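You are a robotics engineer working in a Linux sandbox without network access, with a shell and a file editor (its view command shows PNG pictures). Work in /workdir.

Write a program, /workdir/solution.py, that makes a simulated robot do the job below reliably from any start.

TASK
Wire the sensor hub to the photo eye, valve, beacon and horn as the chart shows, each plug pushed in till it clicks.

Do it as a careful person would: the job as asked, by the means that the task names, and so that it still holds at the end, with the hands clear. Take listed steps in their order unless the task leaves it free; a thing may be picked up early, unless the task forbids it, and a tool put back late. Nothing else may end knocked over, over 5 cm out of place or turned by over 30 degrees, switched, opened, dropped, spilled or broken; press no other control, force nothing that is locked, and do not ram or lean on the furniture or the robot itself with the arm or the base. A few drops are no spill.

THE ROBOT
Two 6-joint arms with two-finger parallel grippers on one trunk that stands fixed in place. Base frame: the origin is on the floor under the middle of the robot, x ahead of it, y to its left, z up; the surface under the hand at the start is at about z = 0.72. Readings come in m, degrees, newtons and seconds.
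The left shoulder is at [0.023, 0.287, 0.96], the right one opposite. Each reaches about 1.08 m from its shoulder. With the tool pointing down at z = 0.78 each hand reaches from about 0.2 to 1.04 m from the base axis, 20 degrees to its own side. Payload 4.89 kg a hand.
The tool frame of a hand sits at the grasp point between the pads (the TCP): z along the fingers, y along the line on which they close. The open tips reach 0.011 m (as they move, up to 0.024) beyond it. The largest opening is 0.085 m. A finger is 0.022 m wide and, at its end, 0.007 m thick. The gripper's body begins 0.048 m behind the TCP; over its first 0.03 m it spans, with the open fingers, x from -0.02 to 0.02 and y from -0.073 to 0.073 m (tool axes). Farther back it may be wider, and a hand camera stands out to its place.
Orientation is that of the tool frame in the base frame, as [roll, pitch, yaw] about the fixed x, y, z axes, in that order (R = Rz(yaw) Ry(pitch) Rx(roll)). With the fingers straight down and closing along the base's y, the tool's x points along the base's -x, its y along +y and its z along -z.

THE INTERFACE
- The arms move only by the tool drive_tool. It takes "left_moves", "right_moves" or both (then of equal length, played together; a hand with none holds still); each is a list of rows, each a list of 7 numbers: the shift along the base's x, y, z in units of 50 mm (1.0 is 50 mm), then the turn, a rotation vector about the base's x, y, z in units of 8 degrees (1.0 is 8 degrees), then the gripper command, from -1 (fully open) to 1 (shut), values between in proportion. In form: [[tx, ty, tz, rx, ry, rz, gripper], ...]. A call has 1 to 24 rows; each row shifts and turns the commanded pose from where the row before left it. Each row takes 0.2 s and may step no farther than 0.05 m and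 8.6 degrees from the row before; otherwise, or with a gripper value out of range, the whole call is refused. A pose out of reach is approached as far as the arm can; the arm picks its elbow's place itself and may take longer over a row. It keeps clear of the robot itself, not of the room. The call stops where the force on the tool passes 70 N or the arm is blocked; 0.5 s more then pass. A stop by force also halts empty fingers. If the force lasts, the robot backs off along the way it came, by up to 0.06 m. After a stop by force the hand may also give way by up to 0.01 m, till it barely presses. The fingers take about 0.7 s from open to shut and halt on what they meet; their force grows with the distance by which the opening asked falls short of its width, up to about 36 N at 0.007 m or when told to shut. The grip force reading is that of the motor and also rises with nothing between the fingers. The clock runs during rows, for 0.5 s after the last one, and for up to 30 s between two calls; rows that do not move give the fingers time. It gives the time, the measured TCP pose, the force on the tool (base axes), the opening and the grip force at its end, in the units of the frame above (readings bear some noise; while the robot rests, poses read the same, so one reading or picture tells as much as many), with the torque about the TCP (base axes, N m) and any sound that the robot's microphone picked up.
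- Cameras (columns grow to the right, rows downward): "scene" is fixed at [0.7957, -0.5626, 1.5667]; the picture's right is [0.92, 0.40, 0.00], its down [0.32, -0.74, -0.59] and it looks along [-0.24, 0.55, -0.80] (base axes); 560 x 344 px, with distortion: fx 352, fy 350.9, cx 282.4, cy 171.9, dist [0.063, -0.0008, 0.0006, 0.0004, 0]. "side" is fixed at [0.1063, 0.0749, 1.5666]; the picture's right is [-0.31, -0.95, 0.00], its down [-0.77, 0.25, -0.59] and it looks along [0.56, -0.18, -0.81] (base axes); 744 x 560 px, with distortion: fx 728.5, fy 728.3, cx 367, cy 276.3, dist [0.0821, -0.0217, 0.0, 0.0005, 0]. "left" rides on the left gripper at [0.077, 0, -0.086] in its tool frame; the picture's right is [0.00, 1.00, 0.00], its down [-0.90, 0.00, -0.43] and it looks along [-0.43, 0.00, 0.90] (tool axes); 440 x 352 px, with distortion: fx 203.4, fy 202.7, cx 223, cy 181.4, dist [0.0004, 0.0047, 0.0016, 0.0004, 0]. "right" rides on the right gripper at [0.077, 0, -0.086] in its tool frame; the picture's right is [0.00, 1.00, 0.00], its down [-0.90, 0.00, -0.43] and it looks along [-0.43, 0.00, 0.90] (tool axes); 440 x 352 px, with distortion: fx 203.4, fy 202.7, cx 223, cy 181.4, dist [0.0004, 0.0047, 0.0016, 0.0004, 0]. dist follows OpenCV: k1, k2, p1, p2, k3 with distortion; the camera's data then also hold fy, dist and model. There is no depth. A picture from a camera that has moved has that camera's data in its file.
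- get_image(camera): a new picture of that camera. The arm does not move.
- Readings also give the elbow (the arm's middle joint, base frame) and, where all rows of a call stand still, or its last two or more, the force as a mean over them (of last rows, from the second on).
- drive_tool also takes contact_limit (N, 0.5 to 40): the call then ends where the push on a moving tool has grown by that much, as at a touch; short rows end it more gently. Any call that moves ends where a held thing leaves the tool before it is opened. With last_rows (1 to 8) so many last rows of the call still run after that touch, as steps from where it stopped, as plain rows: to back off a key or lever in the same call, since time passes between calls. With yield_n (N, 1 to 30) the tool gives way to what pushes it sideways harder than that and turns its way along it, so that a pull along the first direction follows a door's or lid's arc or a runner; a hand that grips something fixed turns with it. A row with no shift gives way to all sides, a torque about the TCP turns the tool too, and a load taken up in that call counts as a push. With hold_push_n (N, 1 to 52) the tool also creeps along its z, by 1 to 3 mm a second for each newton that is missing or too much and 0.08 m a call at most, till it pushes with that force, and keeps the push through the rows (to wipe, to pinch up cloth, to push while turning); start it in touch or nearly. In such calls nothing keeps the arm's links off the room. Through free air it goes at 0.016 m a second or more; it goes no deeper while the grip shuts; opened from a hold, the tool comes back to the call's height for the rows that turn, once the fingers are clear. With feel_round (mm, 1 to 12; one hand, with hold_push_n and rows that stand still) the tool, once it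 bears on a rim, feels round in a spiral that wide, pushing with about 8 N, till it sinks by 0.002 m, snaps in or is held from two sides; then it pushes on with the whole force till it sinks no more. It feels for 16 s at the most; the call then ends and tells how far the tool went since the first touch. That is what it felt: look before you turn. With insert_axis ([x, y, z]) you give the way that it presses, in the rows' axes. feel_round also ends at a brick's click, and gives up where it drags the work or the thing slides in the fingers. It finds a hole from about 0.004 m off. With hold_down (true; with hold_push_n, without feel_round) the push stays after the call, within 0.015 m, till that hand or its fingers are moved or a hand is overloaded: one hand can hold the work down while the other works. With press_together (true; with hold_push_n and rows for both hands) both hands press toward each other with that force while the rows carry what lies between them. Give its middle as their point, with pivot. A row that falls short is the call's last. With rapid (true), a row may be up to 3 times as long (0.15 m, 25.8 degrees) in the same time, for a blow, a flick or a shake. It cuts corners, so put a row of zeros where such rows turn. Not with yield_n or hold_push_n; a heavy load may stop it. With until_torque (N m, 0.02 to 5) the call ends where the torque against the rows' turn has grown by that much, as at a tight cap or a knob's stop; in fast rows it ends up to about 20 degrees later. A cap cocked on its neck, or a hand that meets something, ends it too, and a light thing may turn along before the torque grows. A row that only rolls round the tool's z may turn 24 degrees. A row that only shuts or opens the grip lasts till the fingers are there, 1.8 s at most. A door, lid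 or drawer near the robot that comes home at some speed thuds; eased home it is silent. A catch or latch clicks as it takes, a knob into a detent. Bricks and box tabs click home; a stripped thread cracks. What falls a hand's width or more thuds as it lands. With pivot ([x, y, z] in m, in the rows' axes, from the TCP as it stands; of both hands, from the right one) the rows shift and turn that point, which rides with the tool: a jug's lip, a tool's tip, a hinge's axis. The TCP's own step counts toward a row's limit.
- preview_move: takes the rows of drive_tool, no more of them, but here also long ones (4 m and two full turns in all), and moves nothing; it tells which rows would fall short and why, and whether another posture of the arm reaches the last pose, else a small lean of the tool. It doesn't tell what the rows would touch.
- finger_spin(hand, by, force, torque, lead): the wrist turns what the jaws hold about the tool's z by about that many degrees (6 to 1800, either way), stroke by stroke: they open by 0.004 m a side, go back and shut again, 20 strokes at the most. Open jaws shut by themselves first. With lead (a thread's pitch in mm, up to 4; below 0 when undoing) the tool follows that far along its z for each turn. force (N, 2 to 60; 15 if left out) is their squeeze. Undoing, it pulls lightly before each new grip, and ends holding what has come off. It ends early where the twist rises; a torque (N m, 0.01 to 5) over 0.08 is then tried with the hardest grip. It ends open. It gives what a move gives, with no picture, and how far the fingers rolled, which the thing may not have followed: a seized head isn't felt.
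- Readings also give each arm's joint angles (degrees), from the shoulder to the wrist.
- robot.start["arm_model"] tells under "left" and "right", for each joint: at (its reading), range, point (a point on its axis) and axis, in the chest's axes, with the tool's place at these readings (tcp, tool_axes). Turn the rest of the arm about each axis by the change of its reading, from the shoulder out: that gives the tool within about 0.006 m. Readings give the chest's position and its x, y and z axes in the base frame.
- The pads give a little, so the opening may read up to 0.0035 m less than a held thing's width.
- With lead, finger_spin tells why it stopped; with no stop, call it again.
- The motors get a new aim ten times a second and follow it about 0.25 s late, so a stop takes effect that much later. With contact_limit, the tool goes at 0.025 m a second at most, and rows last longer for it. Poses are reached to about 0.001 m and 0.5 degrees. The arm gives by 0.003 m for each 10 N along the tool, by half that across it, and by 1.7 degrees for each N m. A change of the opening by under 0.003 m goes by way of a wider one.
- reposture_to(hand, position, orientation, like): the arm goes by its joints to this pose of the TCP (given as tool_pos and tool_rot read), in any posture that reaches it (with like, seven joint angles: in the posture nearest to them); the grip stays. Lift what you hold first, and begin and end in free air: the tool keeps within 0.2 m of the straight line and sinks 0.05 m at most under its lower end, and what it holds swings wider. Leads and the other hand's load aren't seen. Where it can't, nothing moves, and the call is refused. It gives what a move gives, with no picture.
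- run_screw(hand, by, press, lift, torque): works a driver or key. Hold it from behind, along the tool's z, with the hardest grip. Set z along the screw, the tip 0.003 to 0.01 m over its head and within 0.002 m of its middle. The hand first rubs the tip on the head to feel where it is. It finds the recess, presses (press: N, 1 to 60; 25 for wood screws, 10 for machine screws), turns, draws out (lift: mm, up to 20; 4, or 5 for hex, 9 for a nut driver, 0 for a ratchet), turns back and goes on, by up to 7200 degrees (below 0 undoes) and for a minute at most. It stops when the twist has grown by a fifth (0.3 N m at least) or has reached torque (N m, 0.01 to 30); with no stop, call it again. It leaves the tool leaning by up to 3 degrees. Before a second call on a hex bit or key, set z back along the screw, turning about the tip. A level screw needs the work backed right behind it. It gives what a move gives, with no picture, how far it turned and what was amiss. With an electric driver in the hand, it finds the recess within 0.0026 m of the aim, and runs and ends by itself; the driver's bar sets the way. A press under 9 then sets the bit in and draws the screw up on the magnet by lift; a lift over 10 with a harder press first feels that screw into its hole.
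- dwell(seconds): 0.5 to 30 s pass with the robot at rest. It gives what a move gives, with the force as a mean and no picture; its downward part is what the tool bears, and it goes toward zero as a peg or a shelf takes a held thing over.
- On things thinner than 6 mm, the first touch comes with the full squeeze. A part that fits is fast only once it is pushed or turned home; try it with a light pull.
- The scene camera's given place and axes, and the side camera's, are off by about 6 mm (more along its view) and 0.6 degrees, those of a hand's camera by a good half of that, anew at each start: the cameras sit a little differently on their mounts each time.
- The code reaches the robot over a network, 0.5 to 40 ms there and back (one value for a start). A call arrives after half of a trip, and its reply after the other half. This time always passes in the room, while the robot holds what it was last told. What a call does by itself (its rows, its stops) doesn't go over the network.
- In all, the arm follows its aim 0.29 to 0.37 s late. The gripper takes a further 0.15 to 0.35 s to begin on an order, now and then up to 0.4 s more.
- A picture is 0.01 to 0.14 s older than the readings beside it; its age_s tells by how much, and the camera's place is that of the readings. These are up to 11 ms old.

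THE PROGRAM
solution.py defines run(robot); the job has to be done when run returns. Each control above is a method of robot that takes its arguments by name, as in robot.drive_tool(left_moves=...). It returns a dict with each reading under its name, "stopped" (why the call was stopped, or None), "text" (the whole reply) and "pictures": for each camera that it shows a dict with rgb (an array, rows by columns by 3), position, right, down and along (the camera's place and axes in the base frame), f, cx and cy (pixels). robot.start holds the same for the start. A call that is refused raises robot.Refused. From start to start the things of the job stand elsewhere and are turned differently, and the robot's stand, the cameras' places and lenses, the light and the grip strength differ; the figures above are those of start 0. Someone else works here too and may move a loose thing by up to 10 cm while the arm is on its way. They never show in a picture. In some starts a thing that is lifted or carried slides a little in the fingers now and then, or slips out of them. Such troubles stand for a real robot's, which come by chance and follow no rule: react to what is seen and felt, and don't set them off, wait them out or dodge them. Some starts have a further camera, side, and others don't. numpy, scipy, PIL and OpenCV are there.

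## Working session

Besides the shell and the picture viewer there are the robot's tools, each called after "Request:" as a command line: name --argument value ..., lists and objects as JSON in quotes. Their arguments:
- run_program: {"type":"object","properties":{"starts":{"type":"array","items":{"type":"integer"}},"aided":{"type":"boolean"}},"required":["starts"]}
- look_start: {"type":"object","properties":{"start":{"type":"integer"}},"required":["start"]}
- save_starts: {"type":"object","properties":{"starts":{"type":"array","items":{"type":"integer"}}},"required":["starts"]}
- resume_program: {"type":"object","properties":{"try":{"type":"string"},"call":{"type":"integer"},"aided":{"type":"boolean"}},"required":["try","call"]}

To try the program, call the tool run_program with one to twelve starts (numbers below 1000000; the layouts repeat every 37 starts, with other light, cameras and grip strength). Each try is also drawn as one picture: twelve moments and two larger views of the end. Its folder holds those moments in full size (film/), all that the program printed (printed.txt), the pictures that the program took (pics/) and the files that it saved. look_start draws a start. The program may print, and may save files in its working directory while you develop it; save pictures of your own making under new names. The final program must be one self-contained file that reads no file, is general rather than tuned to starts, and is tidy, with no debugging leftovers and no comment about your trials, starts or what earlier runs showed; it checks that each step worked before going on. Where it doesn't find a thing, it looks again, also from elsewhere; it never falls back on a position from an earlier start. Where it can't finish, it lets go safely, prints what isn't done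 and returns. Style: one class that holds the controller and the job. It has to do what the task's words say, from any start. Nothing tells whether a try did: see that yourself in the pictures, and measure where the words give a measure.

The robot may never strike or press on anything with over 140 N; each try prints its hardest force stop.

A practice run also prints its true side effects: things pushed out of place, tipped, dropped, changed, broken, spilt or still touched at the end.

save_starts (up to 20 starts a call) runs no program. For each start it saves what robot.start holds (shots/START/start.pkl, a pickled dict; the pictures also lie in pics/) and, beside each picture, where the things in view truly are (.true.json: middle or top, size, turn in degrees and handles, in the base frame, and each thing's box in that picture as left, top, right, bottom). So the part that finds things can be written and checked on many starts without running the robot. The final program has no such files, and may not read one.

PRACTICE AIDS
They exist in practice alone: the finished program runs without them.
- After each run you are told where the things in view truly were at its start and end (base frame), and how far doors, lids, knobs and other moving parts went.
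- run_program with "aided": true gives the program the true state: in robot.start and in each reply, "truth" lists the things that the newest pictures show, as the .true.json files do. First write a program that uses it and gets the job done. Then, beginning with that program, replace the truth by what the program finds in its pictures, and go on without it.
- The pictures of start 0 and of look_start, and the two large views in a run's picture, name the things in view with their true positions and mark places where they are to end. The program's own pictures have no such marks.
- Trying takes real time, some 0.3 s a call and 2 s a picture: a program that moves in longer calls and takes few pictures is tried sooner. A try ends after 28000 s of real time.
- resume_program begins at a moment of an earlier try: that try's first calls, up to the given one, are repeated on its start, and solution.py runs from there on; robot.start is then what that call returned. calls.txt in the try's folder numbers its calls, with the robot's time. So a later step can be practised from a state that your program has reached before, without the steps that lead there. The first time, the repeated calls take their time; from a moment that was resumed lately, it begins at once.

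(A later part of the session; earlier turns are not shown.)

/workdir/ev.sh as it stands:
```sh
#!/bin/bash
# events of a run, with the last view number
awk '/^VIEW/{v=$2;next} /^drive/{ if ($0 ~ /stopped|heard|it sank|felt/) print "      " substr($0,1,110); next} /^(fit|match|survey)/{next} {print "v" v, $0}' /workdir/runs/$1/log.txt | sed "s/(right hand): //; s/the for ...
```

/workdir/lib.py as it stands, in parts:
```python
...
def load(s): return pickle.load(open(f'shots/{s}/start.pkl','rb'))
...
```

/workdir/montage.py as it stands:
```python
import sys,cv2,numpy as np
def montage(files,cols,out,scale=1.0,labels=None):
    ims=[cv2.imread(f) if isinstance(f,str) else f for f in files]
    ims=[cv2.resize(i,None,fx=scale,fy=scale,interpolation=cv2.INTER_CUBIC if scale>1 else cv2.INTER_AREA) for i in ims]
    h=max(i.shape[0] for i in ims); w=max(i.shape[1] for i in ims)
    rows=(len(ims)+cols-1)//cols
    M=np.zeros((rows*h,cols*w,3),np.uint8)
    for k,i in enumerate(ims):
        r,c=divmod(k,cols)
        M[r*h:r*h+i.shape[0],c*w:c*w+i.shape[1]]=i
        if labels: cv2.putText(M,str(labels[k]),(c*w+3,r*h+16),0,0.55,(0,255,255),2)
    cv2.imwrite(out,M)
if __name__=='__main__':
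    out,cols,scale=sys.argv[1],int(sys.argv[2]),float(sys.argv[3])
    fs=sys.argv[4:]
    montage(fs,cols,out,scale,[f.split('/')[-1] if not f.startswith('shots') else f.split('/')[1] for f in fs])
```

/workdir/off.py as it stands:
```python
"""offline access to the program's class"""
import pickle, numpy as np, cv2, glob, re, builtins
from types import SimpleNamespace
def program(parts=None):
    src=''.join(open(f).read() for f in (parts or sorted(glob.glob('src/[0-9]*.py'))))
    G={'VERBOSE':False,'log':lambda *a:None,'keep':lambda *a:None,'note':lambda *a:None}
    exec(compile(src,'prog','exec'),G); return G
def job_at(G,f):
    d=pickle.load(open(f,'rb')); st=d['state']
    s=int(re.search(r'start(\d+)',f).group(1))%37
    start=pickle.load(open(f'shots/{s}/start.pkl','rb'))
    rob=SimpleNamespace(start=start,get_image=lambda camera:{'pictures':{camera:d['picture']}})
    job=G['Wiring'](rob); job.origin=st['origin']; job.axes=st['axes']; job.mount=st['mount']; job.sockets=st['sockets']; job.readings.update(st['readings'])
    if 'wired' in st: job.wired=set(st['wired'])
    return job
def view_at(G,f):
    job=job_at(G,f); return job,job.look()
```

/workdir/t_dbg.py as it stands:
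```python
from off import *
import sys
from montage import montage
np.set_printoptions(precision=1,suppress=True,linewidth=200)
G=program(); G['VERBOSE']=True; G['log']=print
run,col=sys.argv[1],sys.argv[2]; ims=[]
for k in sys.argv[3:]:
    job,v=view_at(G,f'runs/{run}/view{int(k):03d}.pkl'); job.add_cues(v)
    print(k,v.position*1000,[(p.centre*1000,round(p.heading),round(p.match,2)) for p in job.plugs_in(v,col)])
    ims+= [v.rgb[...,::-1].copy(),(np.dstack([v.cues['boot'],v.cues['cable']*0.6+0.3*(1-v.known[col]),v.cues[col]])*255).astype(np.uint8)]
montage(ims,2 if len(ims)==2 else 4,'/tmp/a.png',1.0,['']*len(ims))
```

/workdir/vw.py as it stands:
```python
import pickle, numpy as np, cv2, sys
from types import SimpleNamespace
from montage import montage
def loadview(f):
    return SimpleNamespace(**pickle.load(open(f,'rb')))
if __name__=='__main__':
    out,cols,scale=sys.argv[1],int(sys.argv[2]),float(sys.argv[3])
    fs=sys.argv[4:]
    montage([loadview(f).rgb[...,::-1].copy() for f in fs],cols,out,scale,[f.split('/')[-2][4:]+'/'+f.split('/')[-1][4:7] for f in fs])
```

Request:
run_program --starts '[0,1,3,4,6,7,8,9]'

```text
start 0: the program ran to its end; ended at 382 s after 196 calls; force stops 0; side effects: none; picture: runs/011_start0/film.png
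truly, at the start (base frame, m): lead with red plugs middle [0.688, -0.087, 0.724]; red plug middle [0.503, 0.033, 0.727], turned -133.0 degrees; red plug middle [0.877, -0.202, 0.727], turned -130.0 degrees; lead with green plugs middle [0.662, -0.129, 0.725]; green plug middle [0.812, -0.264, 0.727], turned -149.0 degrees; green plug middle [0.49, -0.167, 0.727], turned -49.0 degrees; lead with white plugs middle [0.637, 0.034, 0.724]; white plug middle [0.483, 0.194, 0.727], turned 53.0 degrees; white plug middle [0.753, -0.157, 0.728], turned 13.0 degrees; lead with blue plugs middle [0.567, -0.125, 0.723]; blue plug middle [0.702, -0.304, 0.727], turned 55.0 degrees; blue plug middle [0.429, 0.053, 0.727], turned 25.0 degrees; wiring chart middle [0.819, 0.184, 0.853], turned -44.0 degrees
truly, at the end (base frame, m): lead with red plugs middle [0.654, -0.092, 0.736]; red plug middle [0.661, 0.043, 0.75], turned 138.0 degrees; red plug middle [0.818, -0.115, 0.749], turned -46.0 degrees; lead with green plugs middle [0.578, -0.13, 0.726]; green plug middle [0.691, 0.013, 0.75], turned 137.0 degrees; green plug middle [0.45, -0.218, 0.627], turned -122.0 degrees; lead with white plugs middle [0.715, -0.128, 0.739]; white plug middle [0.72, -0.016, 0.75], turned -54.0 degrees; white plug middle [0.88, -0.178, 0.75], turned 125.0 degrees; lead with blue plugs middle [0.601, -0.051, 0.737]; blue plug middle [0.75, -0.046, 0.75], turned -44.0 degrees; blue plug middle [0.592, 0.111, 0.75], turned -77.0 degrees
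Not done: no plug in eye.
setbacks {'beacon': 0.25} clock 382.2 views 61

start 1: the program ran to its end; ended at 509 s after 256 calls; force stops 0; side effects: none; picture: runs/011_start1/film.png
truly, at the start (base frame, m): lead with red plugs middle [0.782, -0.009, 0.723]; red plug middle [0.638, 0.163, 0.727], turned -138.0 degrees; red plug middle [0.934, -0.176, 0.727], turned -134.0 degrees; lead with green plugs middle [0.762, -0.079, 0.723]; green plug middle [0.916, -0.242, 0.727], turned 54.0 degrees; green plug middle [0.607, 0.084, 0.727], turned -126.0 degrees; lead with white plugs middle [0.839, 0.035, 0.723]; white plug middle [0.668, 0.18, 0.727], turned 42.0 degrees; white plug middle [1.01, -0.111, 0.727], turned -143.0 degrees; lead with blue plugs middle [0.684, 0.06, 0.723]; blue plug middle [0.822, -0.117, 0.727], turned 67.0 degrees; blue plug middle [0.544, 0.236, 0.727], turned -1.0 degrees; wiring chart middle [0.955, 0.361, 0.853], turned -52.0 degrees
truly, at the end (base frame, m): lead with red plugs middle [0.767, -0.005, 0.734]; red plug middle [0.767, 0.149, 0.75], turned 136.0 degrees; red plug middle [0.925, -0.009, 0.75], turned 138.0 degrees; lead with green plugs middle [0.643, 0.121, 0.735]; green plug middle [0.797, 0.119, 0.749], turned -55.0 degrees; green plug middle [0.635, 0.281, 0.75], turned -84.0 degrees; lead with white plugs middle [0.83, -0.065, 0.735]; white plug middle [0.826, 0.09, 0.75], turned -48.0 degrees; white plug middle [0.987, -0.072, 0.751], turned 132.0 degrees; lead with blue plugs middle [0.701, 0.062, 0.735]; blue plug middle [0.856, 0.06, 0.75], turned 136.0 degrees; blue plug middle [0.698, 0.218, 0.75], turned 180.0 degrees; wiring chart middle [0.955, 0.361, 0.853], turned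 -52.0 degrees
All eight plugs clicked home.
setbacks {'port 2': 0.25, 'port 4': 1, 'beacon': 1, 'horn': 0.25} clock 508.9 views 73

start 3: the program ran to its end; ended at 435 s after 222 calls; force stops 0; side effects: none; picture: runs/011_start3/film.png
truly, at the start (base frame, m): lead with red plugs middle [0.734, 0.081, 0.723]; red plug middle [0.511, 0.103, 0.727], turned -84.0 degrees; red plug middle [0.958, 0.058, 0.727], turned -100.0 degrees; lead with green plugs middle [0.664, -0.057, 0.723]; green plug middle [0.889, -0.061, 0.727], turned 99.0 degrees; green plug middle [0.439, -0.054, 0.727], turned -80.0 degrees; lead with white plugs middle [0.623, 0.142, 0.723]; white plug middle [0.399, 0.136, 0.727], turned 87.0 degrees; white plug middle [0.848, 0.147, 0.727], turned -139.0 degrees; lead with blue plugs middle [0.569, -0.007, 0.723]; blue plug middle [0.793, 0.008, 0.727], turned 95.0 degrees; blue plug middle [0.344, -0.024, 0.727], turned 93.0 degrees; wiring chart middle [0.585, 0.417, 0.853], turned 13.0 degrees
truly, at the end (base frame, m): lead with red plugs middle [0.694, 0.039, 0.734]; red plug middle [0.587, 0.148, 0.75], turned -63.0 degrees; red plug middle [0.81, 0.147, 0.751], turned 11.0 degrees; lead with green plugs middle [0.518, 0.04, 0.735]; green plug middle [0.629, 0.148, 0.75], turned -1.0 degrees; green plug middle [0.4, 0.148, 0.75], turned 179.0 degrees; lead with white plugs middle [0.787, 0.039, 0.738]; white plug middle [0.671, 0.148, 0.75], turned 177.0 degrees; white plug middle [0.9, 0.148, 0.75], turned 0.0 degrees; lead with blue plugs middle [0.604, 0.04, 0.736]; blue plug middle [0.713, 0.148, 0.75], turned -175.0 degrees; blue plug middle [0.49, 0.148, 0.75], turned 145.0 degrees
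All eight plugs clicked home.
setbacks {'horn': 1.25} clock 434.7 views 65

start 4: the program ran to its end; ended at 724 s after 375 calls; force stops 0; side effects: none; picture: runs/011_start4/film.png
truly, at the start (base frame, m): lead with red plugs middle [0.762, 0.017, 0.727]; red plug middle [0.591, 0.163, 0.727], turned 53.0 degrees; red plug middle [0.926, -0.137, 0.727], turned 45.0 degrees; lead with green plugs middle [0.669, -0.176, 0.723]; green plug middle [0.828, -0.334, 0.727], turned 56.0 degrees; green plug middle [0.509, -0.018, 0.727], turned -124.0 degrees; lead with white plugs middle [0.668, 0.049, 0.723]; white plug middle [0.509, 0.208, 0.727], turned 41.0 degrees; white plug middle [0.836, -0.098, 0.727], turned -125.0 degrees; lead with blue plugs middle [0.703, -0.074, 0.723]; blue plug middle [0.882, -0.209, 0.727], turned 54.0 degrees; blue plug middle [0.523, 0.062, 0.727], turned 52.0 degrees
truly, at the end (base frame, m): lead with red plugs middle [0.771, 0.012, 0.725]; red plug middle [0.598, 0.15, 0.727], turned -135.0 degrees; red plug middle [0.933, -0.144, 0.727], turned 43.0 degrees; lead with green plugs middle [0.572, 0.051, 0.735]; green plug middle [0.726, 0.049, 0.75], turned -60.0 degrees; green plug middle [0.564, 0.21, 0.75], turned -55.0 degrees; lead with white plugs middle [0.759, -0.135, 0.734]; white plug middle [0.756, 0.019, 0.75], turned -84.0 degrees; white plug middle [0.917, -0.143, 0.749], turned 164.0 degrees; lead with blue plugs middle [0.632, -0.01, 0.734]; blue plug middle [0.785, -0.011, 0.75], turned 158.0 degrees; blue plug middle [0.627, 0.146, 0.751], turned -24.0 degrees
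Not done: no plug in port 1, beacon.
setbacks {'port 1': 12, 'beacon': 12} clock 724.3 views 151

start 6: the program ran to its end; ended at 430 s after 216 calls; force stops 0; side effects: none; picture: runs/011_start6/film.png
truly, at the start (base frame, m): lead with red plugs middle [0.722, 0.075, 0.723]; red plug middle [0.563, 0.234, 0.727], turned -125.0 degrees; red plug middle [0.88, -0.084, 0.727], turned -139.0 degrees; lead with green plugs middle [0.703, -0.075, 0.724]; green plug middle [0.883, -0.208, 0.727], turned 51.0 degrees; green plug middle [0.518, 0.054, 0.728], turned 69.0 degrees; lead with white plugs middle [0.719, 0.036, 0.723]; white plug middle [0.561, 0.195, 0.727], turned 40.0 degrees; white plug middle [0.878, -0.124, 0.727], turned -173.0 degrees; lead with blue plugs middle [0.638, -0.062, 0.723]; blue plug middle [0.783, -0.233, 0.727], turned 60.0 degrees; blue plug middle [0.491, 0.108, 0.727], turned 6.0 degrees
truly, at the end (base frame, m): lead with red plugs middle [0.73, -0.038, 0.733]; red plug middle [0.732, 0.114, 0.75], turned 159.0 degrees; red plug middle [0.889, -0.044, 0.75], turned -49.0 degrees; lead with green plugs middle [0.607, 0.086, 0.735]; green plug middle [0.761, 0.084, 0.75], turned -47.0 degrees; green plug middle [0.599, 0.246, 0.75], turned 144.0 degrees; lead with white plugs middle [0.794, -0.1, 0.735]; white plug middle [0.791, 0.054, 0.75], turned -48.0 degrees; white plug middle [0.953, -0.108, 0.75], turned 135.0 degrees; lead with blue plugs middle [0.666, 0.026, 0.738]; blue plug middle [0.821, 0.024, 0.75], turned -45.0 degrees; blue plug middle [0.663, 0.182, 0.75], turned -77.0 degrees
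All eight plugs clicked home.
setbacks {'beacon': 1.25} clock 429.9 views 65

start 7: the program ran to its end; ended at 475 s after 238 calls; force stops 0; side effects: none; picture: runs/011_start7/film.png
truly, at the start (base frame, m): lead with red plugs middle [0.79, 0.005, 0.725]; red plug middle [0.661, 0.189, 0.727], turned -146.0 degrees; red plug middle [0.927, -0.174, 0.727], turned -138.0 degrees; lead with green plugs middle [0.648, -0.112, 0.723]; green plug middle [0.8, -0.277, 0.727], turned 54.0 degrees; green plug middle [0.494, 0.052, 0.727], turned -127.0 degrees; lead with white plugs middle [0.728, 0.09, 0.723]; white plug middle [0.562, 0.239, 0.727], turned 37.0 degrees; white plug middle [0.895, -0.061, 0.727], turned -153.0 degrees; lead with blue plugs middle [0.641, 0.025, 0.723]; blue plug middle [0.801, -0.132, 0.727], turned 46.0 degrees; blue plug middle [0.48, 0.183, 0.727], turned 45.0 degrees
truly, at the end (base frame, m): lead with red plugs middle [0.729, -0.038, 0.735]; red plug middle [0.732, 0.114, 0.75], turned 135.0 degrees; red plug middle [0.889, -0.044, 0.75], turned -48.0 degrees; lead with green plugs middle [0.607, 0.086, 0.736]; green plug middle [0.761, 0.084, 0.75], turned -45.0 degrees; green plug middle [0.599, 0.246, 0.75], turned 150.0 degrees; lead with white plugs middle [0.793, -0.096, 0.735]; white plug middle [0.791, 0.054, 0.75], turned -50.0 degrees; white plug middle [0.953, -0.108, 0.75], turned 130.0 degrees; lead with blue plugs middle [0.668, 0.025, 0.736]; blue plug middle [0.821, 0.025, 0.75], turned -55.0 degrees; blue plug middle [0.663, 0.182, 0.75], turned 133.0 degrees
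All eight plugs clicked home.
setbacks {'port 1': 0.5, 'horn': 0.25} clock 474.5 views 69

start 8: the program ran to its end; ended at 437 s after 222 calls; force stops 0; side effects: none; picture: runs/011_start8/film.png
truly, at the start (base frame, m): lead with red plugs middle [0.775, -0.118, 0.723]; red plug middle [0.576, -0.016, 0.727], turned -120.0 degrees; red plug middle [0.971, -0.226, 0.727], turned -120.0 degrees; lead with green plugs middle [0.783, -0.16, 0.725]; green plug middle [0.882, -0.362, 0.727], turned -156.0 degrees; green plug middle [0.675, 0.037, 0.727], turned -154.0 degrees; lead with white plugs middle [0.698, -0.012, 0.724]; white plug middle [0.523, 0.123, 0.727], turned 30.0 degrees; white plug middle [0.84, -0.178, 0.728], turned -32.0 degrees; lead with blue plugs middle [0.578, -0.057, 0.723]; blue plug middle [0.74, -0.213, 0.727], turned 47.0 degrees; blue plug middle [0.414, 0.098, 0.727], turned 46.0 degrees; wiring chart middle [0.912, 0.127, 0.853], turned -24.0 degrees
truly, at the end (base frame, m): lead with red plugs middle [0.685, -0.101, 0.735]; red plug middle [0.661, 0.043, 0.75], turned 180.0 degrees; red plug middle [0.819, -0.115, 0.751], turned -42.0 degrees; lead with green plugs middle [0.543, 0.013, 0.736]; green plug middle [0.691, 0.013, 0.75], turned 143.0 degrees; green plug middle [0.529, 0.175, 0.75], turned 121.0 degrees; lead with white plugs middle [0.713, -0.132, 0.738]; white plug middle [0.719, -0.016, 0.75], turned 134.0 degrees; white plug middle [0.881, -0.178, 0.749], turned -60.0 degrees; lead with blue plugs middle [0.588, -0.013, 0.737]; blue plug middle [0.75, -0.046, 0.75], turned -46.0 degrees; blue plug middle [0.592, 0.112, 0.75], turned -49.0 degrees
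All eight plugs clicked home.
setbacks {'port 2': 1, 'beacon': 0.25} clock 436.6 views 66

start 9: the program ran to its end; ended at 958 s after 422 calls; force stops 0; side effects: none; picture: runs/011_start9/film.png
truly, at the start (base frame, m): lead with red plugs middle [0.698, 0.117, 0.723]; red plug middle [0.476, 0.147, 0.727], turned -81.0 degrees; red plug middle [0.921, 0.086, 0.727], turned -103.0 degrees; lead with green plugs middle [0.673, -0.056, 0.723]; green plug middle [0.898, -0.055, 0.727], turned 101.0 degrees; green plug middle [0.448, -0.058, 0.727], turned -78.0 degrees; lead with white plugs middle [0.601, 0.099, 0.723]; white plug middle [0.379, 0.121, 0.727], turned 91.0 degrees; white plug middle [0.821, 0.058, 0.727], turned -99.0 degrees; lead with blue plugs middle [0.566, 0.053, 0.725]; blue plug middle [0.778, 0.124, 0.727], turned 112.0 degrees; blue plug middle [0.344, 0.029, 0.727], turned 88.0 degrees; wiring chart middle [0.559, 0.406, 0.853], turned -5.0 degrees
truly, at the end (base frame, m): lead with red plugs middle [0.698, 0.114, 0.723]; red plug middle [0.476, 0.148, 0.727], turned 52.0 degrees; red plug middle [0.921, 0.086, 0.727], turned 116.0 degrees; lead with green plugs middle [0.518, 0.04, 0.735]; green plug middle [0.629, 0.148, 0.75], turned -1.0 degrees; green plug middle [0.4, 0.148, 0.75], turned -175.0 degrees; lead with white plugs middle [0.782, 0.041, 0.735]; white plug middle [0.671, 0.148, 0.75], turned 1.0 degrees; white plug middle [0.9, 0.148, 0.75], turned -180.0 degrees; lead with blue plugs middle [0.601, 0.04, 0.739]; blue plug middle [0.713, 0.148, 0.75], turned 180.0 degrees; blue plug middle [0.49, 0.148, 0.75], turned 0.0 degrees; wiring chart middle [0.559, 0.406, 0.853], turned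 -5.0 degrees
Not done: no plug in port 1, beacon.
setbacks {'port 1': 23, 'beacon': 1} clock 958.2 views 162
```

```bash
cd /workdir; python an.py 011
```

```text
== 011_start0 8 tasks
 v8 white horn (142, -92): h343; z9.5 p1; depth2.8; pushed [ 0.4 -5.5 2.8]; felt [-0.1 3.7 6.5] heard: snap
 v26 red beacon (273, -30): h35; draw lever80->(260,-180,h-21)
== 011_start1 12 tasks
 v14 white horn (338, -9): h45; draw lever66->(260,-80,h29)
 v18 white horn (252, -71): h51; z9.3 p3; pushed [ 0.8 -8.8 0.2]; felt [-2.2 0.5 4.9] heard: snap
 v36 blue port 4 (187, -192): h1; depth0.7; nudge [ 0.3 -14. -0. ]; SETBACK port 4
 v40 red beacon (300, -166): h0; depth0.6; nudge [-0.2 14. 0. ]; SETBACK beacon
 v56 green port 2 (101, -211): h356; draw lever123->(70,-230,h4)
== 011_start3 10 tasks
 v14 red beacon (294, -110): h18; SLID[-18.0, 1.0, 0.0141][-17.0, 1.0, 0.0142]; ok
 v20 white horn (194, -16): h1; draw lever80->(210,-110,h-25); SETBACK horn
 v30 white horn (215, -2): h95; draw lever78->(200,-80,h70)
== 011_start4 30 tasks
 v14 white port 3 (-121, -89): h167; SLID[-22.0, 1.0, 0.0142][-20.5, 1.0, 0.0142]; ok
 v20 blue valve (-170, -143): h185; SLID[-21.0, 1.0, 0.0145][-19.5, 1.0, 0.0139]; ok
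 v32 red beacon (246, -7): h0; draw lever38->(180,-90,h-33); cable width 0.0141 [206.8 -7.4 40.5]; SETBACK beacon
 v37 red port 1 (-192, -30): h188; draw lever80->(-220,-110,h-155); SETBACK port 1
 v41 red beacon (252, -7): SETBACK unseen beacon
 v46 red port 1 (-182, -29): h192; draw lever83->(-230,-110,h-156); cable width 0.0139 [-103. -6.8 29.2]; SETBACK port 1
 v51 green eye (-123, -218): h180; SLID[-21.0, 1.0, 0.0145][-19.5, 1.0, 0.0145]; ok
 v63 red beacon (254, -7): SETBACK unseen beacon
 v68 red port 1 (-179, -33): h163; SETBACK unseen port 1
 v72 red beacon (253, -7): SETBACK unseen beacon
 v77 red port 1 (-179, -33): h174; SETBACK port 1
 v81 red beacon (253, -6): SETBACK unseen beacon
 v86 red port 1 (-179, -33): h173; SETBACK port 1
 v90 red beacon (253, -6): SETBACK unseen beacon
 v95 red port 1 (-179, -34): h174; SETBACK port 1
 v99 red beacon (252, -6): SETBACK unseen beacon
 v104 red port 1 (-179, -33): h175; SETBACK port 1
 v108 red beacon (254, -7): SETBACK unseen beacon
 v113 red port 1 (-179, -34): h174; SETBACK port 1
 v117 red beacon (253, -6): SETBACK unseen beacon
 v122 red port 1 (-180, -33): h172; SETBACK port 1
 v126 red beacon (252, -7): SETBACK unseen beacon
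 v131 red port 1 (-178, -34): h175; SETBACK port 1
 v135 red beacon (253, -7): SETBACK unseen beacon
 v140 red port 1 (-179, -33): h172; SETBACK port 1
 v144 red beacon (257, -8): SETBACK unseen beacon
 v149 red port 1 (-178, -34): h177; SETBACK port 1
== 011_start6 10 tasks
 v8 red port 1 (-263, -50): h181; depth3.0; SLID[-20.5, 1.0, 0.0145][-19.5, 1.0, 0.0145]; ok
 v14 red beacon (248, -16): h32; draw lever50->(260,-100,h6); cable width 0.002 [204.7 -38. 27.9]; SETBACK beacon
 v18 red beacon (255, -25): h23; draw lever38->(260,-100,h5)
 v52 blue valve (-225, -191): h178; SLID[-21.0, 1.0, 0.0142][-20.0, 1.0, 0.0142]; ok
== 011_start7 11 tasks
 v8 red beacon (274, -82): h358; SLID[-21.0, 1.0, 0.0145][-19.5, 1.0, 0.0141]; ok
 v14 red port 1 (-176, -8): h167; draw lever148->(-180,-90,h179)
 v18 red port 1 (-173, -34): h147; draw lever68->(-180,-90,h164)
 v28 white horn (289, -3): h48; draw lever46->(260,-80,h22)
 v44 blue port 4 (154, -186): h4; SLID[-20.5, 1.0, 0.0143][-19.5, 1.0, 0.0143]; ok
 v62 green port 2 (93, -232): h350; ok; seated horn [0.2 0.3 0. ] 89 0.88
== 011_start8 10 tasks
 v14 red beacon (307, 0): h25; draw lever98->(260,-160,h-34)
 v18 white horn (219, -90): h351; z9.3 p-3; SLID[-23.0, 1.0, 0.0145][-22.0, 0.96, 0.0145]; ok
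 v37 green port 2 (124, -130): h8; depth-1.1; nudge [ 1.9 -13.9 -0. ]; SETBACK port 2
 v41 red beacon (307, -151): h339; SLID[-20.5, 1.0, 0.0146][-19.5, 1.0, 0.0146]; ok
 v53 blue port 4 (196, -157): h9; SLID[-21.0, 1.0, 0.014][-20.0, 0.88, 0.014]; ok
== 011_start9 30 tasks
 v32 red port 1 (-171, -17): SETBACK unseen port 1
 v37 red port 1 (-171, -17): SETBACK unseen port 1
 v54 red port 1 (-171, -17): SETBACK unseen port 1
 v59 red port 1 (-171, -18): SETBACK unseen port 1
 v64 red beacon (-169, 4): SETBACK unseen beacon
 v69 red port 1 (-171, -17): SETBACK unseen port 1
 v74 red port 1 (-171, -18): SETBACK unseen port 1
 v79 red port 1 (-171, -18): SETBACK unseen port 1
 v84 red port 1 (-171, -17): SETBACK unseen port 1
 v89 red port 1 (-171, -17): SETBACK unseen port 1
 v94 red port 1 (-171, -17): SETBACK unseen port 1
 v99 red port 1 (-171, -18): SETBACK unseen port 1
 v104 red port 1 (-171, -17): SETBACK unseen port 1
 v109 red port 1 (-171, -18): SETBACK unseen port 1
 v114 red port 1 (-171, -17): SETBACK unseen port 1
 v119 red port 1 (-171, -18): SETBACK unseen port 1
 v124 red port 1 (-171, -17): SETBACK unseen port 1
 v129 red port 1 (-171, -17): SETBACK unseen port 1
 v134 red port 1 (-171, -17): SETBACK unseen port 1
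 v139 red port 1 (-171, -17): SETBACK unseen port 1
 v144 red port 1 (-171, -18): SETBACK unseen port 1
 v149 red port 1 (-171, -18): SETBACK unseen port 1
 v154 red port 1 (-171, -18): SETBACK unseen port 1
 v159 red port 1 (-171, -17): SETBACK unseen port 1
```

```bash
cd /workdir && python an.py 011_start0 -a; grep survey runs/011_start0/log.txt | cut -c1-330; python vw.py /tmp/a.png 4 1.0 runs/011_start0/view0{07,08,13,14,43,44,49,50}.pkl runs/011_start0/view05{3,4,5,7}.pkl
```

```text
== 011_start0 8 tasks
 v8 white horn (142, -92): h343; z9.5 p1; depth2.8; pushed [ 0.4 -5.5 2.8]; felt [-0.1 3.7 6.5] heard: snap
 v14 white port 3 (-117, -82): h163; ok
 v20 red port 1 (-163, -135): h183; ok
 v26 red beacon (273, -30): h35; draw lever80->(260,-180,h-21)
 v30 red beacon (224, -124): h92; z12.0 p-16; ok
 v36 green port 2 (289, -85): h359; ok
 v42 blue valve (-230, -174): h173; ok
 v48 blue port 4 (181, -228): h351; ok
survey [('red', [-163.0, -136.0], 183, 0.84), ('red', [258.0, -38.0], 8, 0.8), ('green', [-35.0, -283.0], 271, 0.88), ('green', [256.0, -126.0], 349, 0.88), ('white', [143.0, -92.0], 346, 0.82), ('white', [-293.0, -35.0], 187, 0.82), ('blue', [-230.0, -174.0], 173, 0.87), ('blue', [207.0, -233.0], 351, 0.86)]
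survey [('red', [-163.0, -134.0], 183, 0.85), ('red', [265.0, -42.0], 15, 0.53), ('green', [257.0, -127.0], 345, 0.88), ('green', [-38.0, -283.0], 272, 0.87), ('white', [-117.0, -82.0], 161, 0.83), ('blue', [-230.0, -174.0], 173, 0.88), ('blue', [208.0, -233.0], 351, 0.88)]
survey [('red', [-163.0, -135.0], 183, 0.86), ('red', [265.0, -42.0], 16, 0.61), ('green', [258.0, -127.0], 345, 0.88), ('green', [-38.0, -283.0], 272, 0.88), ('blue', [-230.0, -174.0], 173, 0.87), ('blue', [208.0, -233.0], 351, 0.87)]
survey [('red', [273.0, -30.0], 37, 0.7), ('green', [-58.0, -304.0], 246, 0.91), ('green', [282.0, -110.0], 350, 0.87), ('blue', [-230.0, -174.0], 173, 0.88), ('blue', [208.0, -233.0], 351, 0.87)]
survey [('red', [224.0, -124.0], 93, 0.82), ('green', [-60.0, -302.0], 243, 0.9), ('green', [288.0, -86.0], 0, 0.86), ('blue', [-230.0, -174.0], 173, 0.88), ('blue', [208.0, -233.0], 351, 0.87)]
survey [('green', [-58.0, -304.0], 241, 0.91), ('green', [289.0, -85.0], 0, 0.83), ('blue', [-230.0, -174.0], 173, 0.88), ('blue', [208.0, -233.0], 351, 0.87)]
survey [('blue', [-231.0, -174.0], 173, 0.88), ('blue', [208.0, -233.0], 351, 0.87)]
survey [('blue', [181.0, -228.0], 351, 0.87)]
survey []
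survey []
```

View /tmp/a.png

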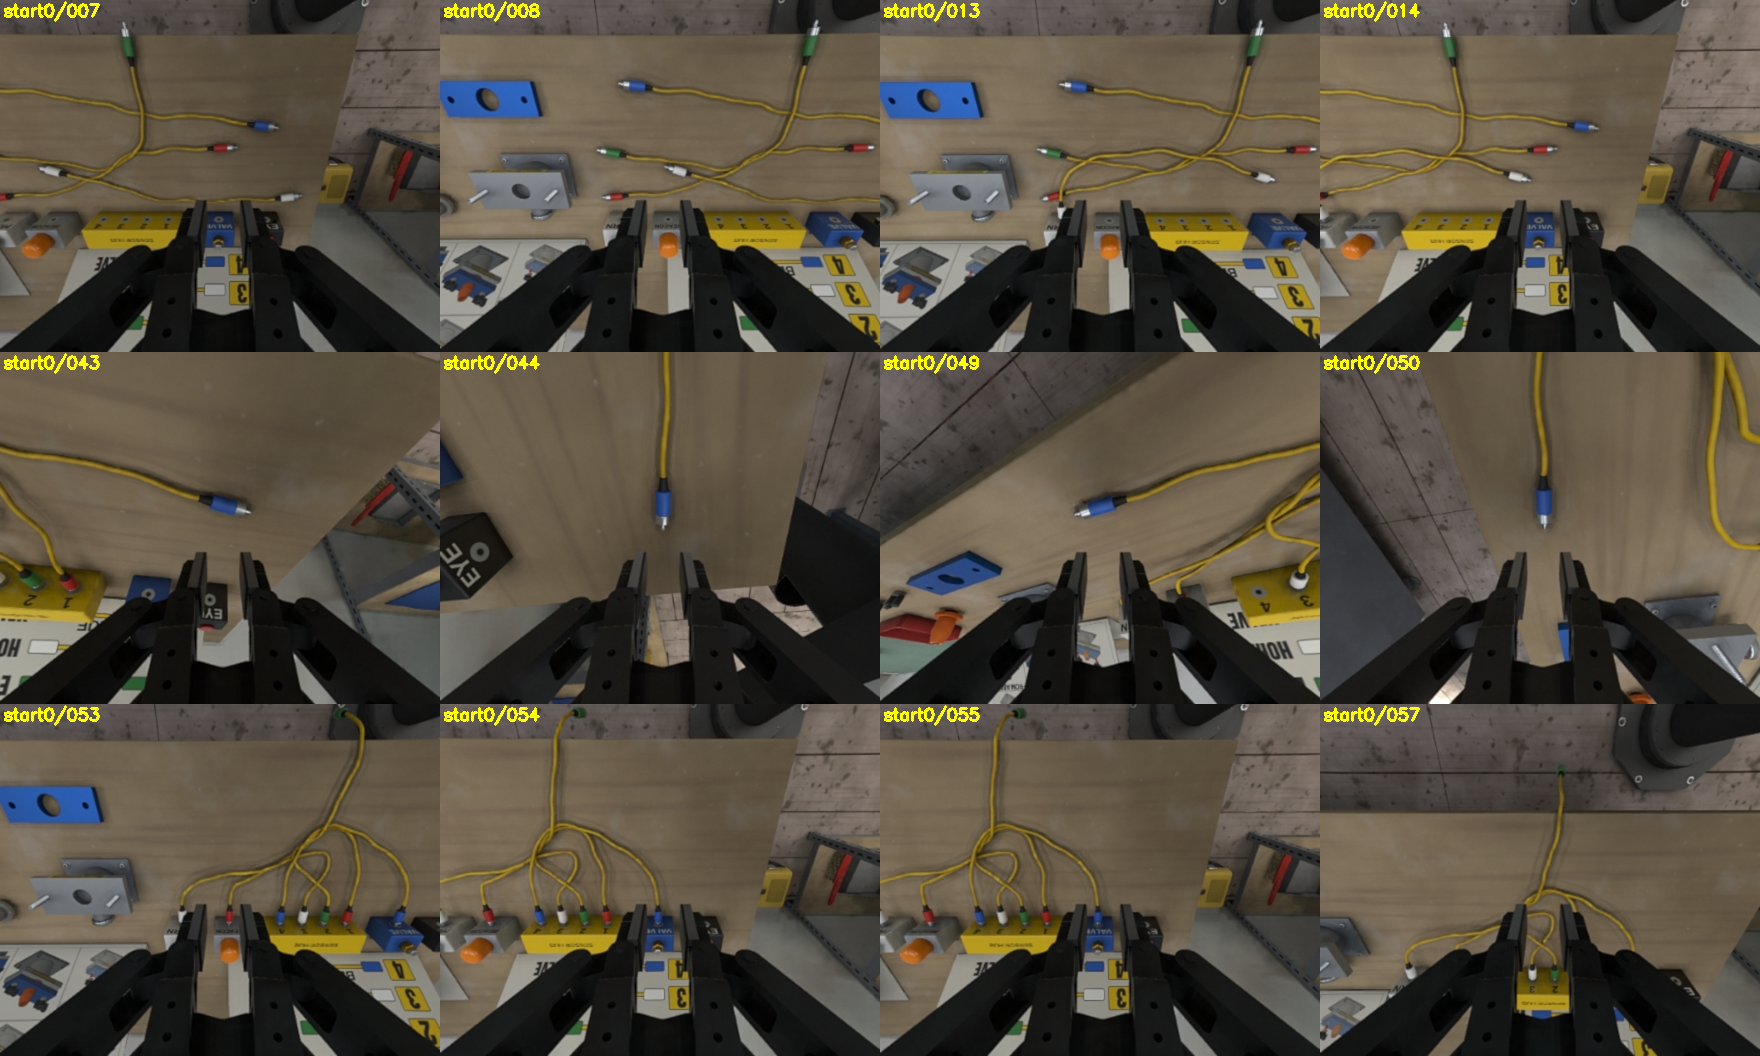

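```bash
cd /workdir && python vw.py /tmp/a.png 4 1.0 runs/011_start4/view0{07,08,33,34,35,38,39,42,43,44,47,48}.pkl runs/011_start9/view0{07,08,33,34}.pkl; ./ev.sh 011_start4 held | sed -n '/v32 TASK/,/v51 TASK/p'; grep survey runs/011_start9/log.txt | cut -c1-130 | head -8
```

```text
v32 TASK red beacon [245.8  -6.6   7. ]
v35 inspect red [244.1  -6.8   5.9] 0.4 -14.0 0.69 [245.9  -6.8   6.5]
v35 draw_out [206.8  -7.9   0. ] 3 0 38 to [180. -90.   7.] -33
      drive 211.8 [206.8  -7.4  40.5] [-2.6  0.1 -1.2] 0.0141 stopped in row 4 the force on the tool c
v35   cable width 0.0141 [206.8  -7.4  40.5]
v35 SETBACK beacon
v37 TASK red port 1 [-192.3  -29.5    7. ]
v39 inspect red [-193.7  -30.6    6.8] 188.0 2.0 0.85 [-193.5  -30.6    7. ]
v39   flat [-193.4  -30.6    7. ] 186.8 0.0 0.84
v39 draw_out [-113.4  -22.5    0. ] -176 0 80 to [-220. -110.    7.] -155
      drive 235.7 [-113.3  -22.9   24.6] [ 0.4 -0.2  0.9] 0.0141 stopped in row 8 the force on the too
      drive 240.8 [-102.9  -22.    80.3] [-1.2 -0.2 -3.4] 0.0034 stopped in row 5 the force on the too
v39 SETBACK port 1
v41 TASK red beacon [251.5  -6.9   6.9]
v44 SETBACK unseen beacon
v46 TASK red port 1 [-181.9  -29.4    7. ]
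v49 inspect red [-183.   -29.9    7. ] 192.2 3.2 0.68 [-182.8  -29.9    7.1]
v49   flat [-182.8  -29.9    7. ] 190.3 0.0 0.66
v49 draw_out [-103.5   -6.9    0. ] -178 0 83 to [-230. -110.    7.] -156
      drive 303.4 [-103.    -6.8   29.2] [ 0.7 -0.7 -1.4] 0.0139 stopped in row 8 the force on the too
v49   cable width 0.0139 [-103.    -6.8   29.2]
v49 SETBACK port 1
v51 TASK green eye [-123.1 -217.7    6.9]
survey [('red', [267.0, -77.0], -4, 0.86), ('red', [-169.0, -17.0], 171, 0.84), ('green', [-197.0, -223.0], 180, 0.9), ('green', [
survey [('red', [267.0, -77.0], -6, 0.87), ('red', [-169.0, -17.0], 173, 0.85), ('green', [-197.0, -223.0], 180, 0.91), ('green', 
survey [('red', [-169.0, -18.0], 171, 0.84), ('green', [-197.0, -223.0], 180, 0.9), ('green', [245.0, -219.0], -1, 0.89), ('blue',
survey [('red', [-169.0, -17.0], 172, 0.86), ('green', [245.0, -219.0], -1, 0.9), ('green', [-197.0, -223.0], 179, 0.89), ('blue',
survey [('red', [-171.0, -17.0], 166, 0.58), ('green', [245.0, -219.0], -1, 0.91), ('green', [-197.0, -223.0], 180, 0.9)]
survey [('red', [-171.0, -17.0], 165, 0.61), ('green', [-197.0, -223.0], 180, 0.91), ('green', [245.0, -219.0], -1, 0.9)]
survey [('red', [-171.0, -18.0], 163, 0.6), ('green', [-197.0, -223.0], 180, 0.91), ('green', [244.0, -219.0], -1, 0.9)]
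survey [('red', [-171.0, -18.0], 167, 0.58), ('green', [101.0, -215.0], 351, 0.91)]
```

View /tmp/a.png

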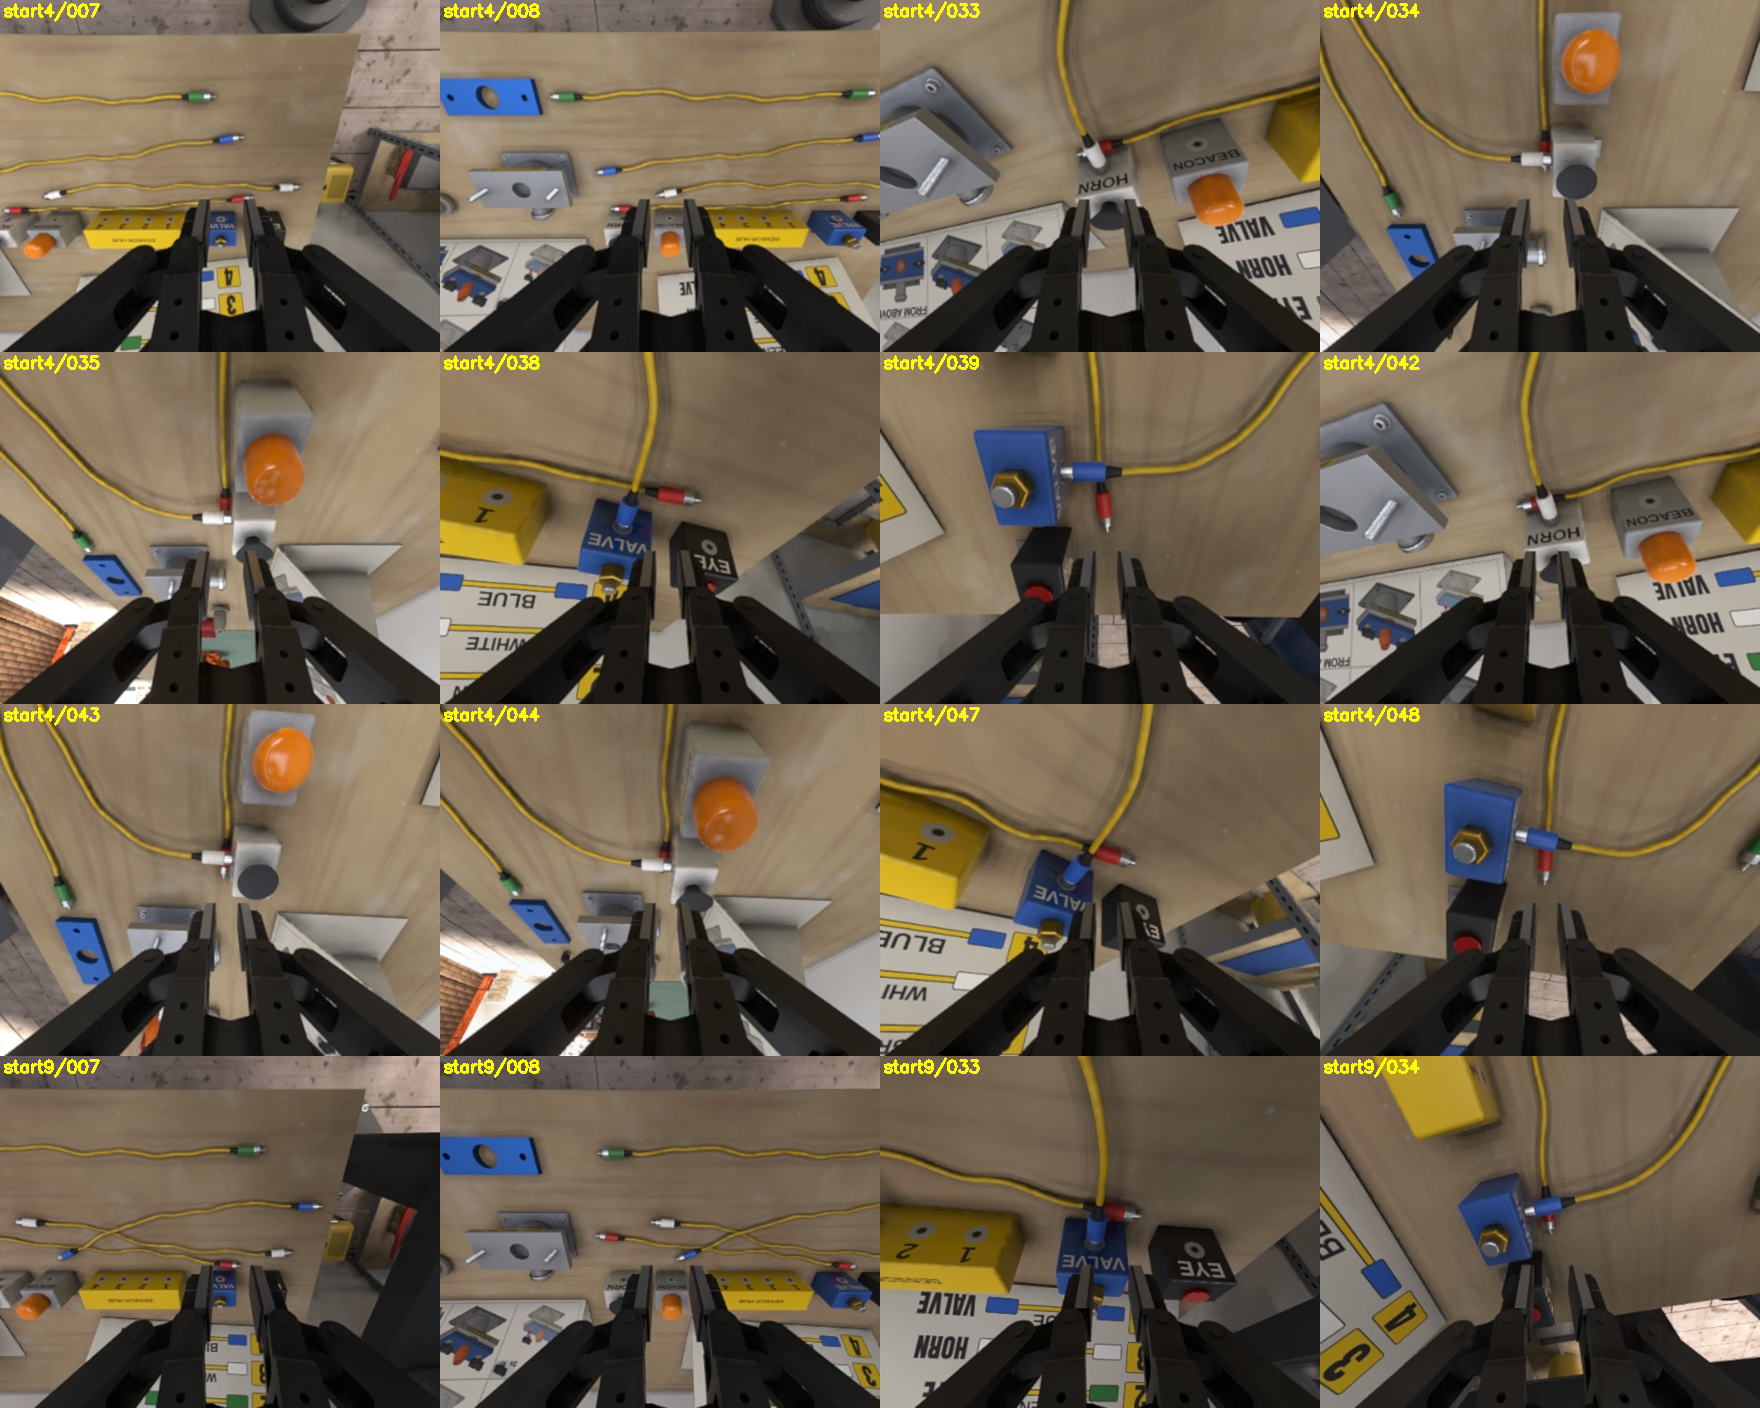

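```bash
cd /workdir && cat > dr.py <<'EOF'
"""show saved draw_out plans"""
import pickle,sys,numpy as np,cv2
from off import program
from montage import montage
G=program(); ims=[]
def px(p): return tuple(np.round((np.asarray(p)[:2]-G['PLAN_CORNER'])/G['PLAN_CELL']).astype(int).tolist())
for f in sys.argv[1:]:
    d=pickle.load(open(f,'rb')); im=(np.dstack([d['cables']*0.2,d['cables'],d['cables']])*200).astype(np.uint8)
    for bs in G['FITTINGS'].values():
        for b in bs: cv2.rectangle(im,px((b[0],b[2])),px((b[1],b[3])),(90,90,90),1)
    for p in d['path']: cv2.circle(im,px(p),1,(0,0,255),-1)
    cv2.circle(im,px(d['grip'].spot),7,(255,255,255),1)
    if 'centre' in d: cv2.arrowedLine(im,px(d['centre']),px(d['centre']+0.03*G['direction'](d['heading'])),(0,255,0),2)
    ims.append(im[::-1].copy())
montage(ims,2,'/tmp/b.png',1.0,[f[5:] for f in sys.argv[1:]])
EOF
python dr.py runs/011_start4/draw0{35,39,49}.pkl runs/011_start3/draw022.pkl; python t_dbg.py 011_start9 red 19 20 | cut -c1-150
```

```text
  cand red [269. -77.   7.] 0 1.47 0.16
  cand red [-172.   -17.5    7. ] 170 2.26 0.78
19 [ 172.9 -241.6  337.6] [(array([-167.8,  -17.5,    7. ]), 172, 0.78)]
  cand red [-170.   -18.5    7. ] 170 1.84 0.84
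20 [-167.3 -241.5  336.9] [(array([-168.9,  -17.5,    7. ]), 171, 0.84)]
```

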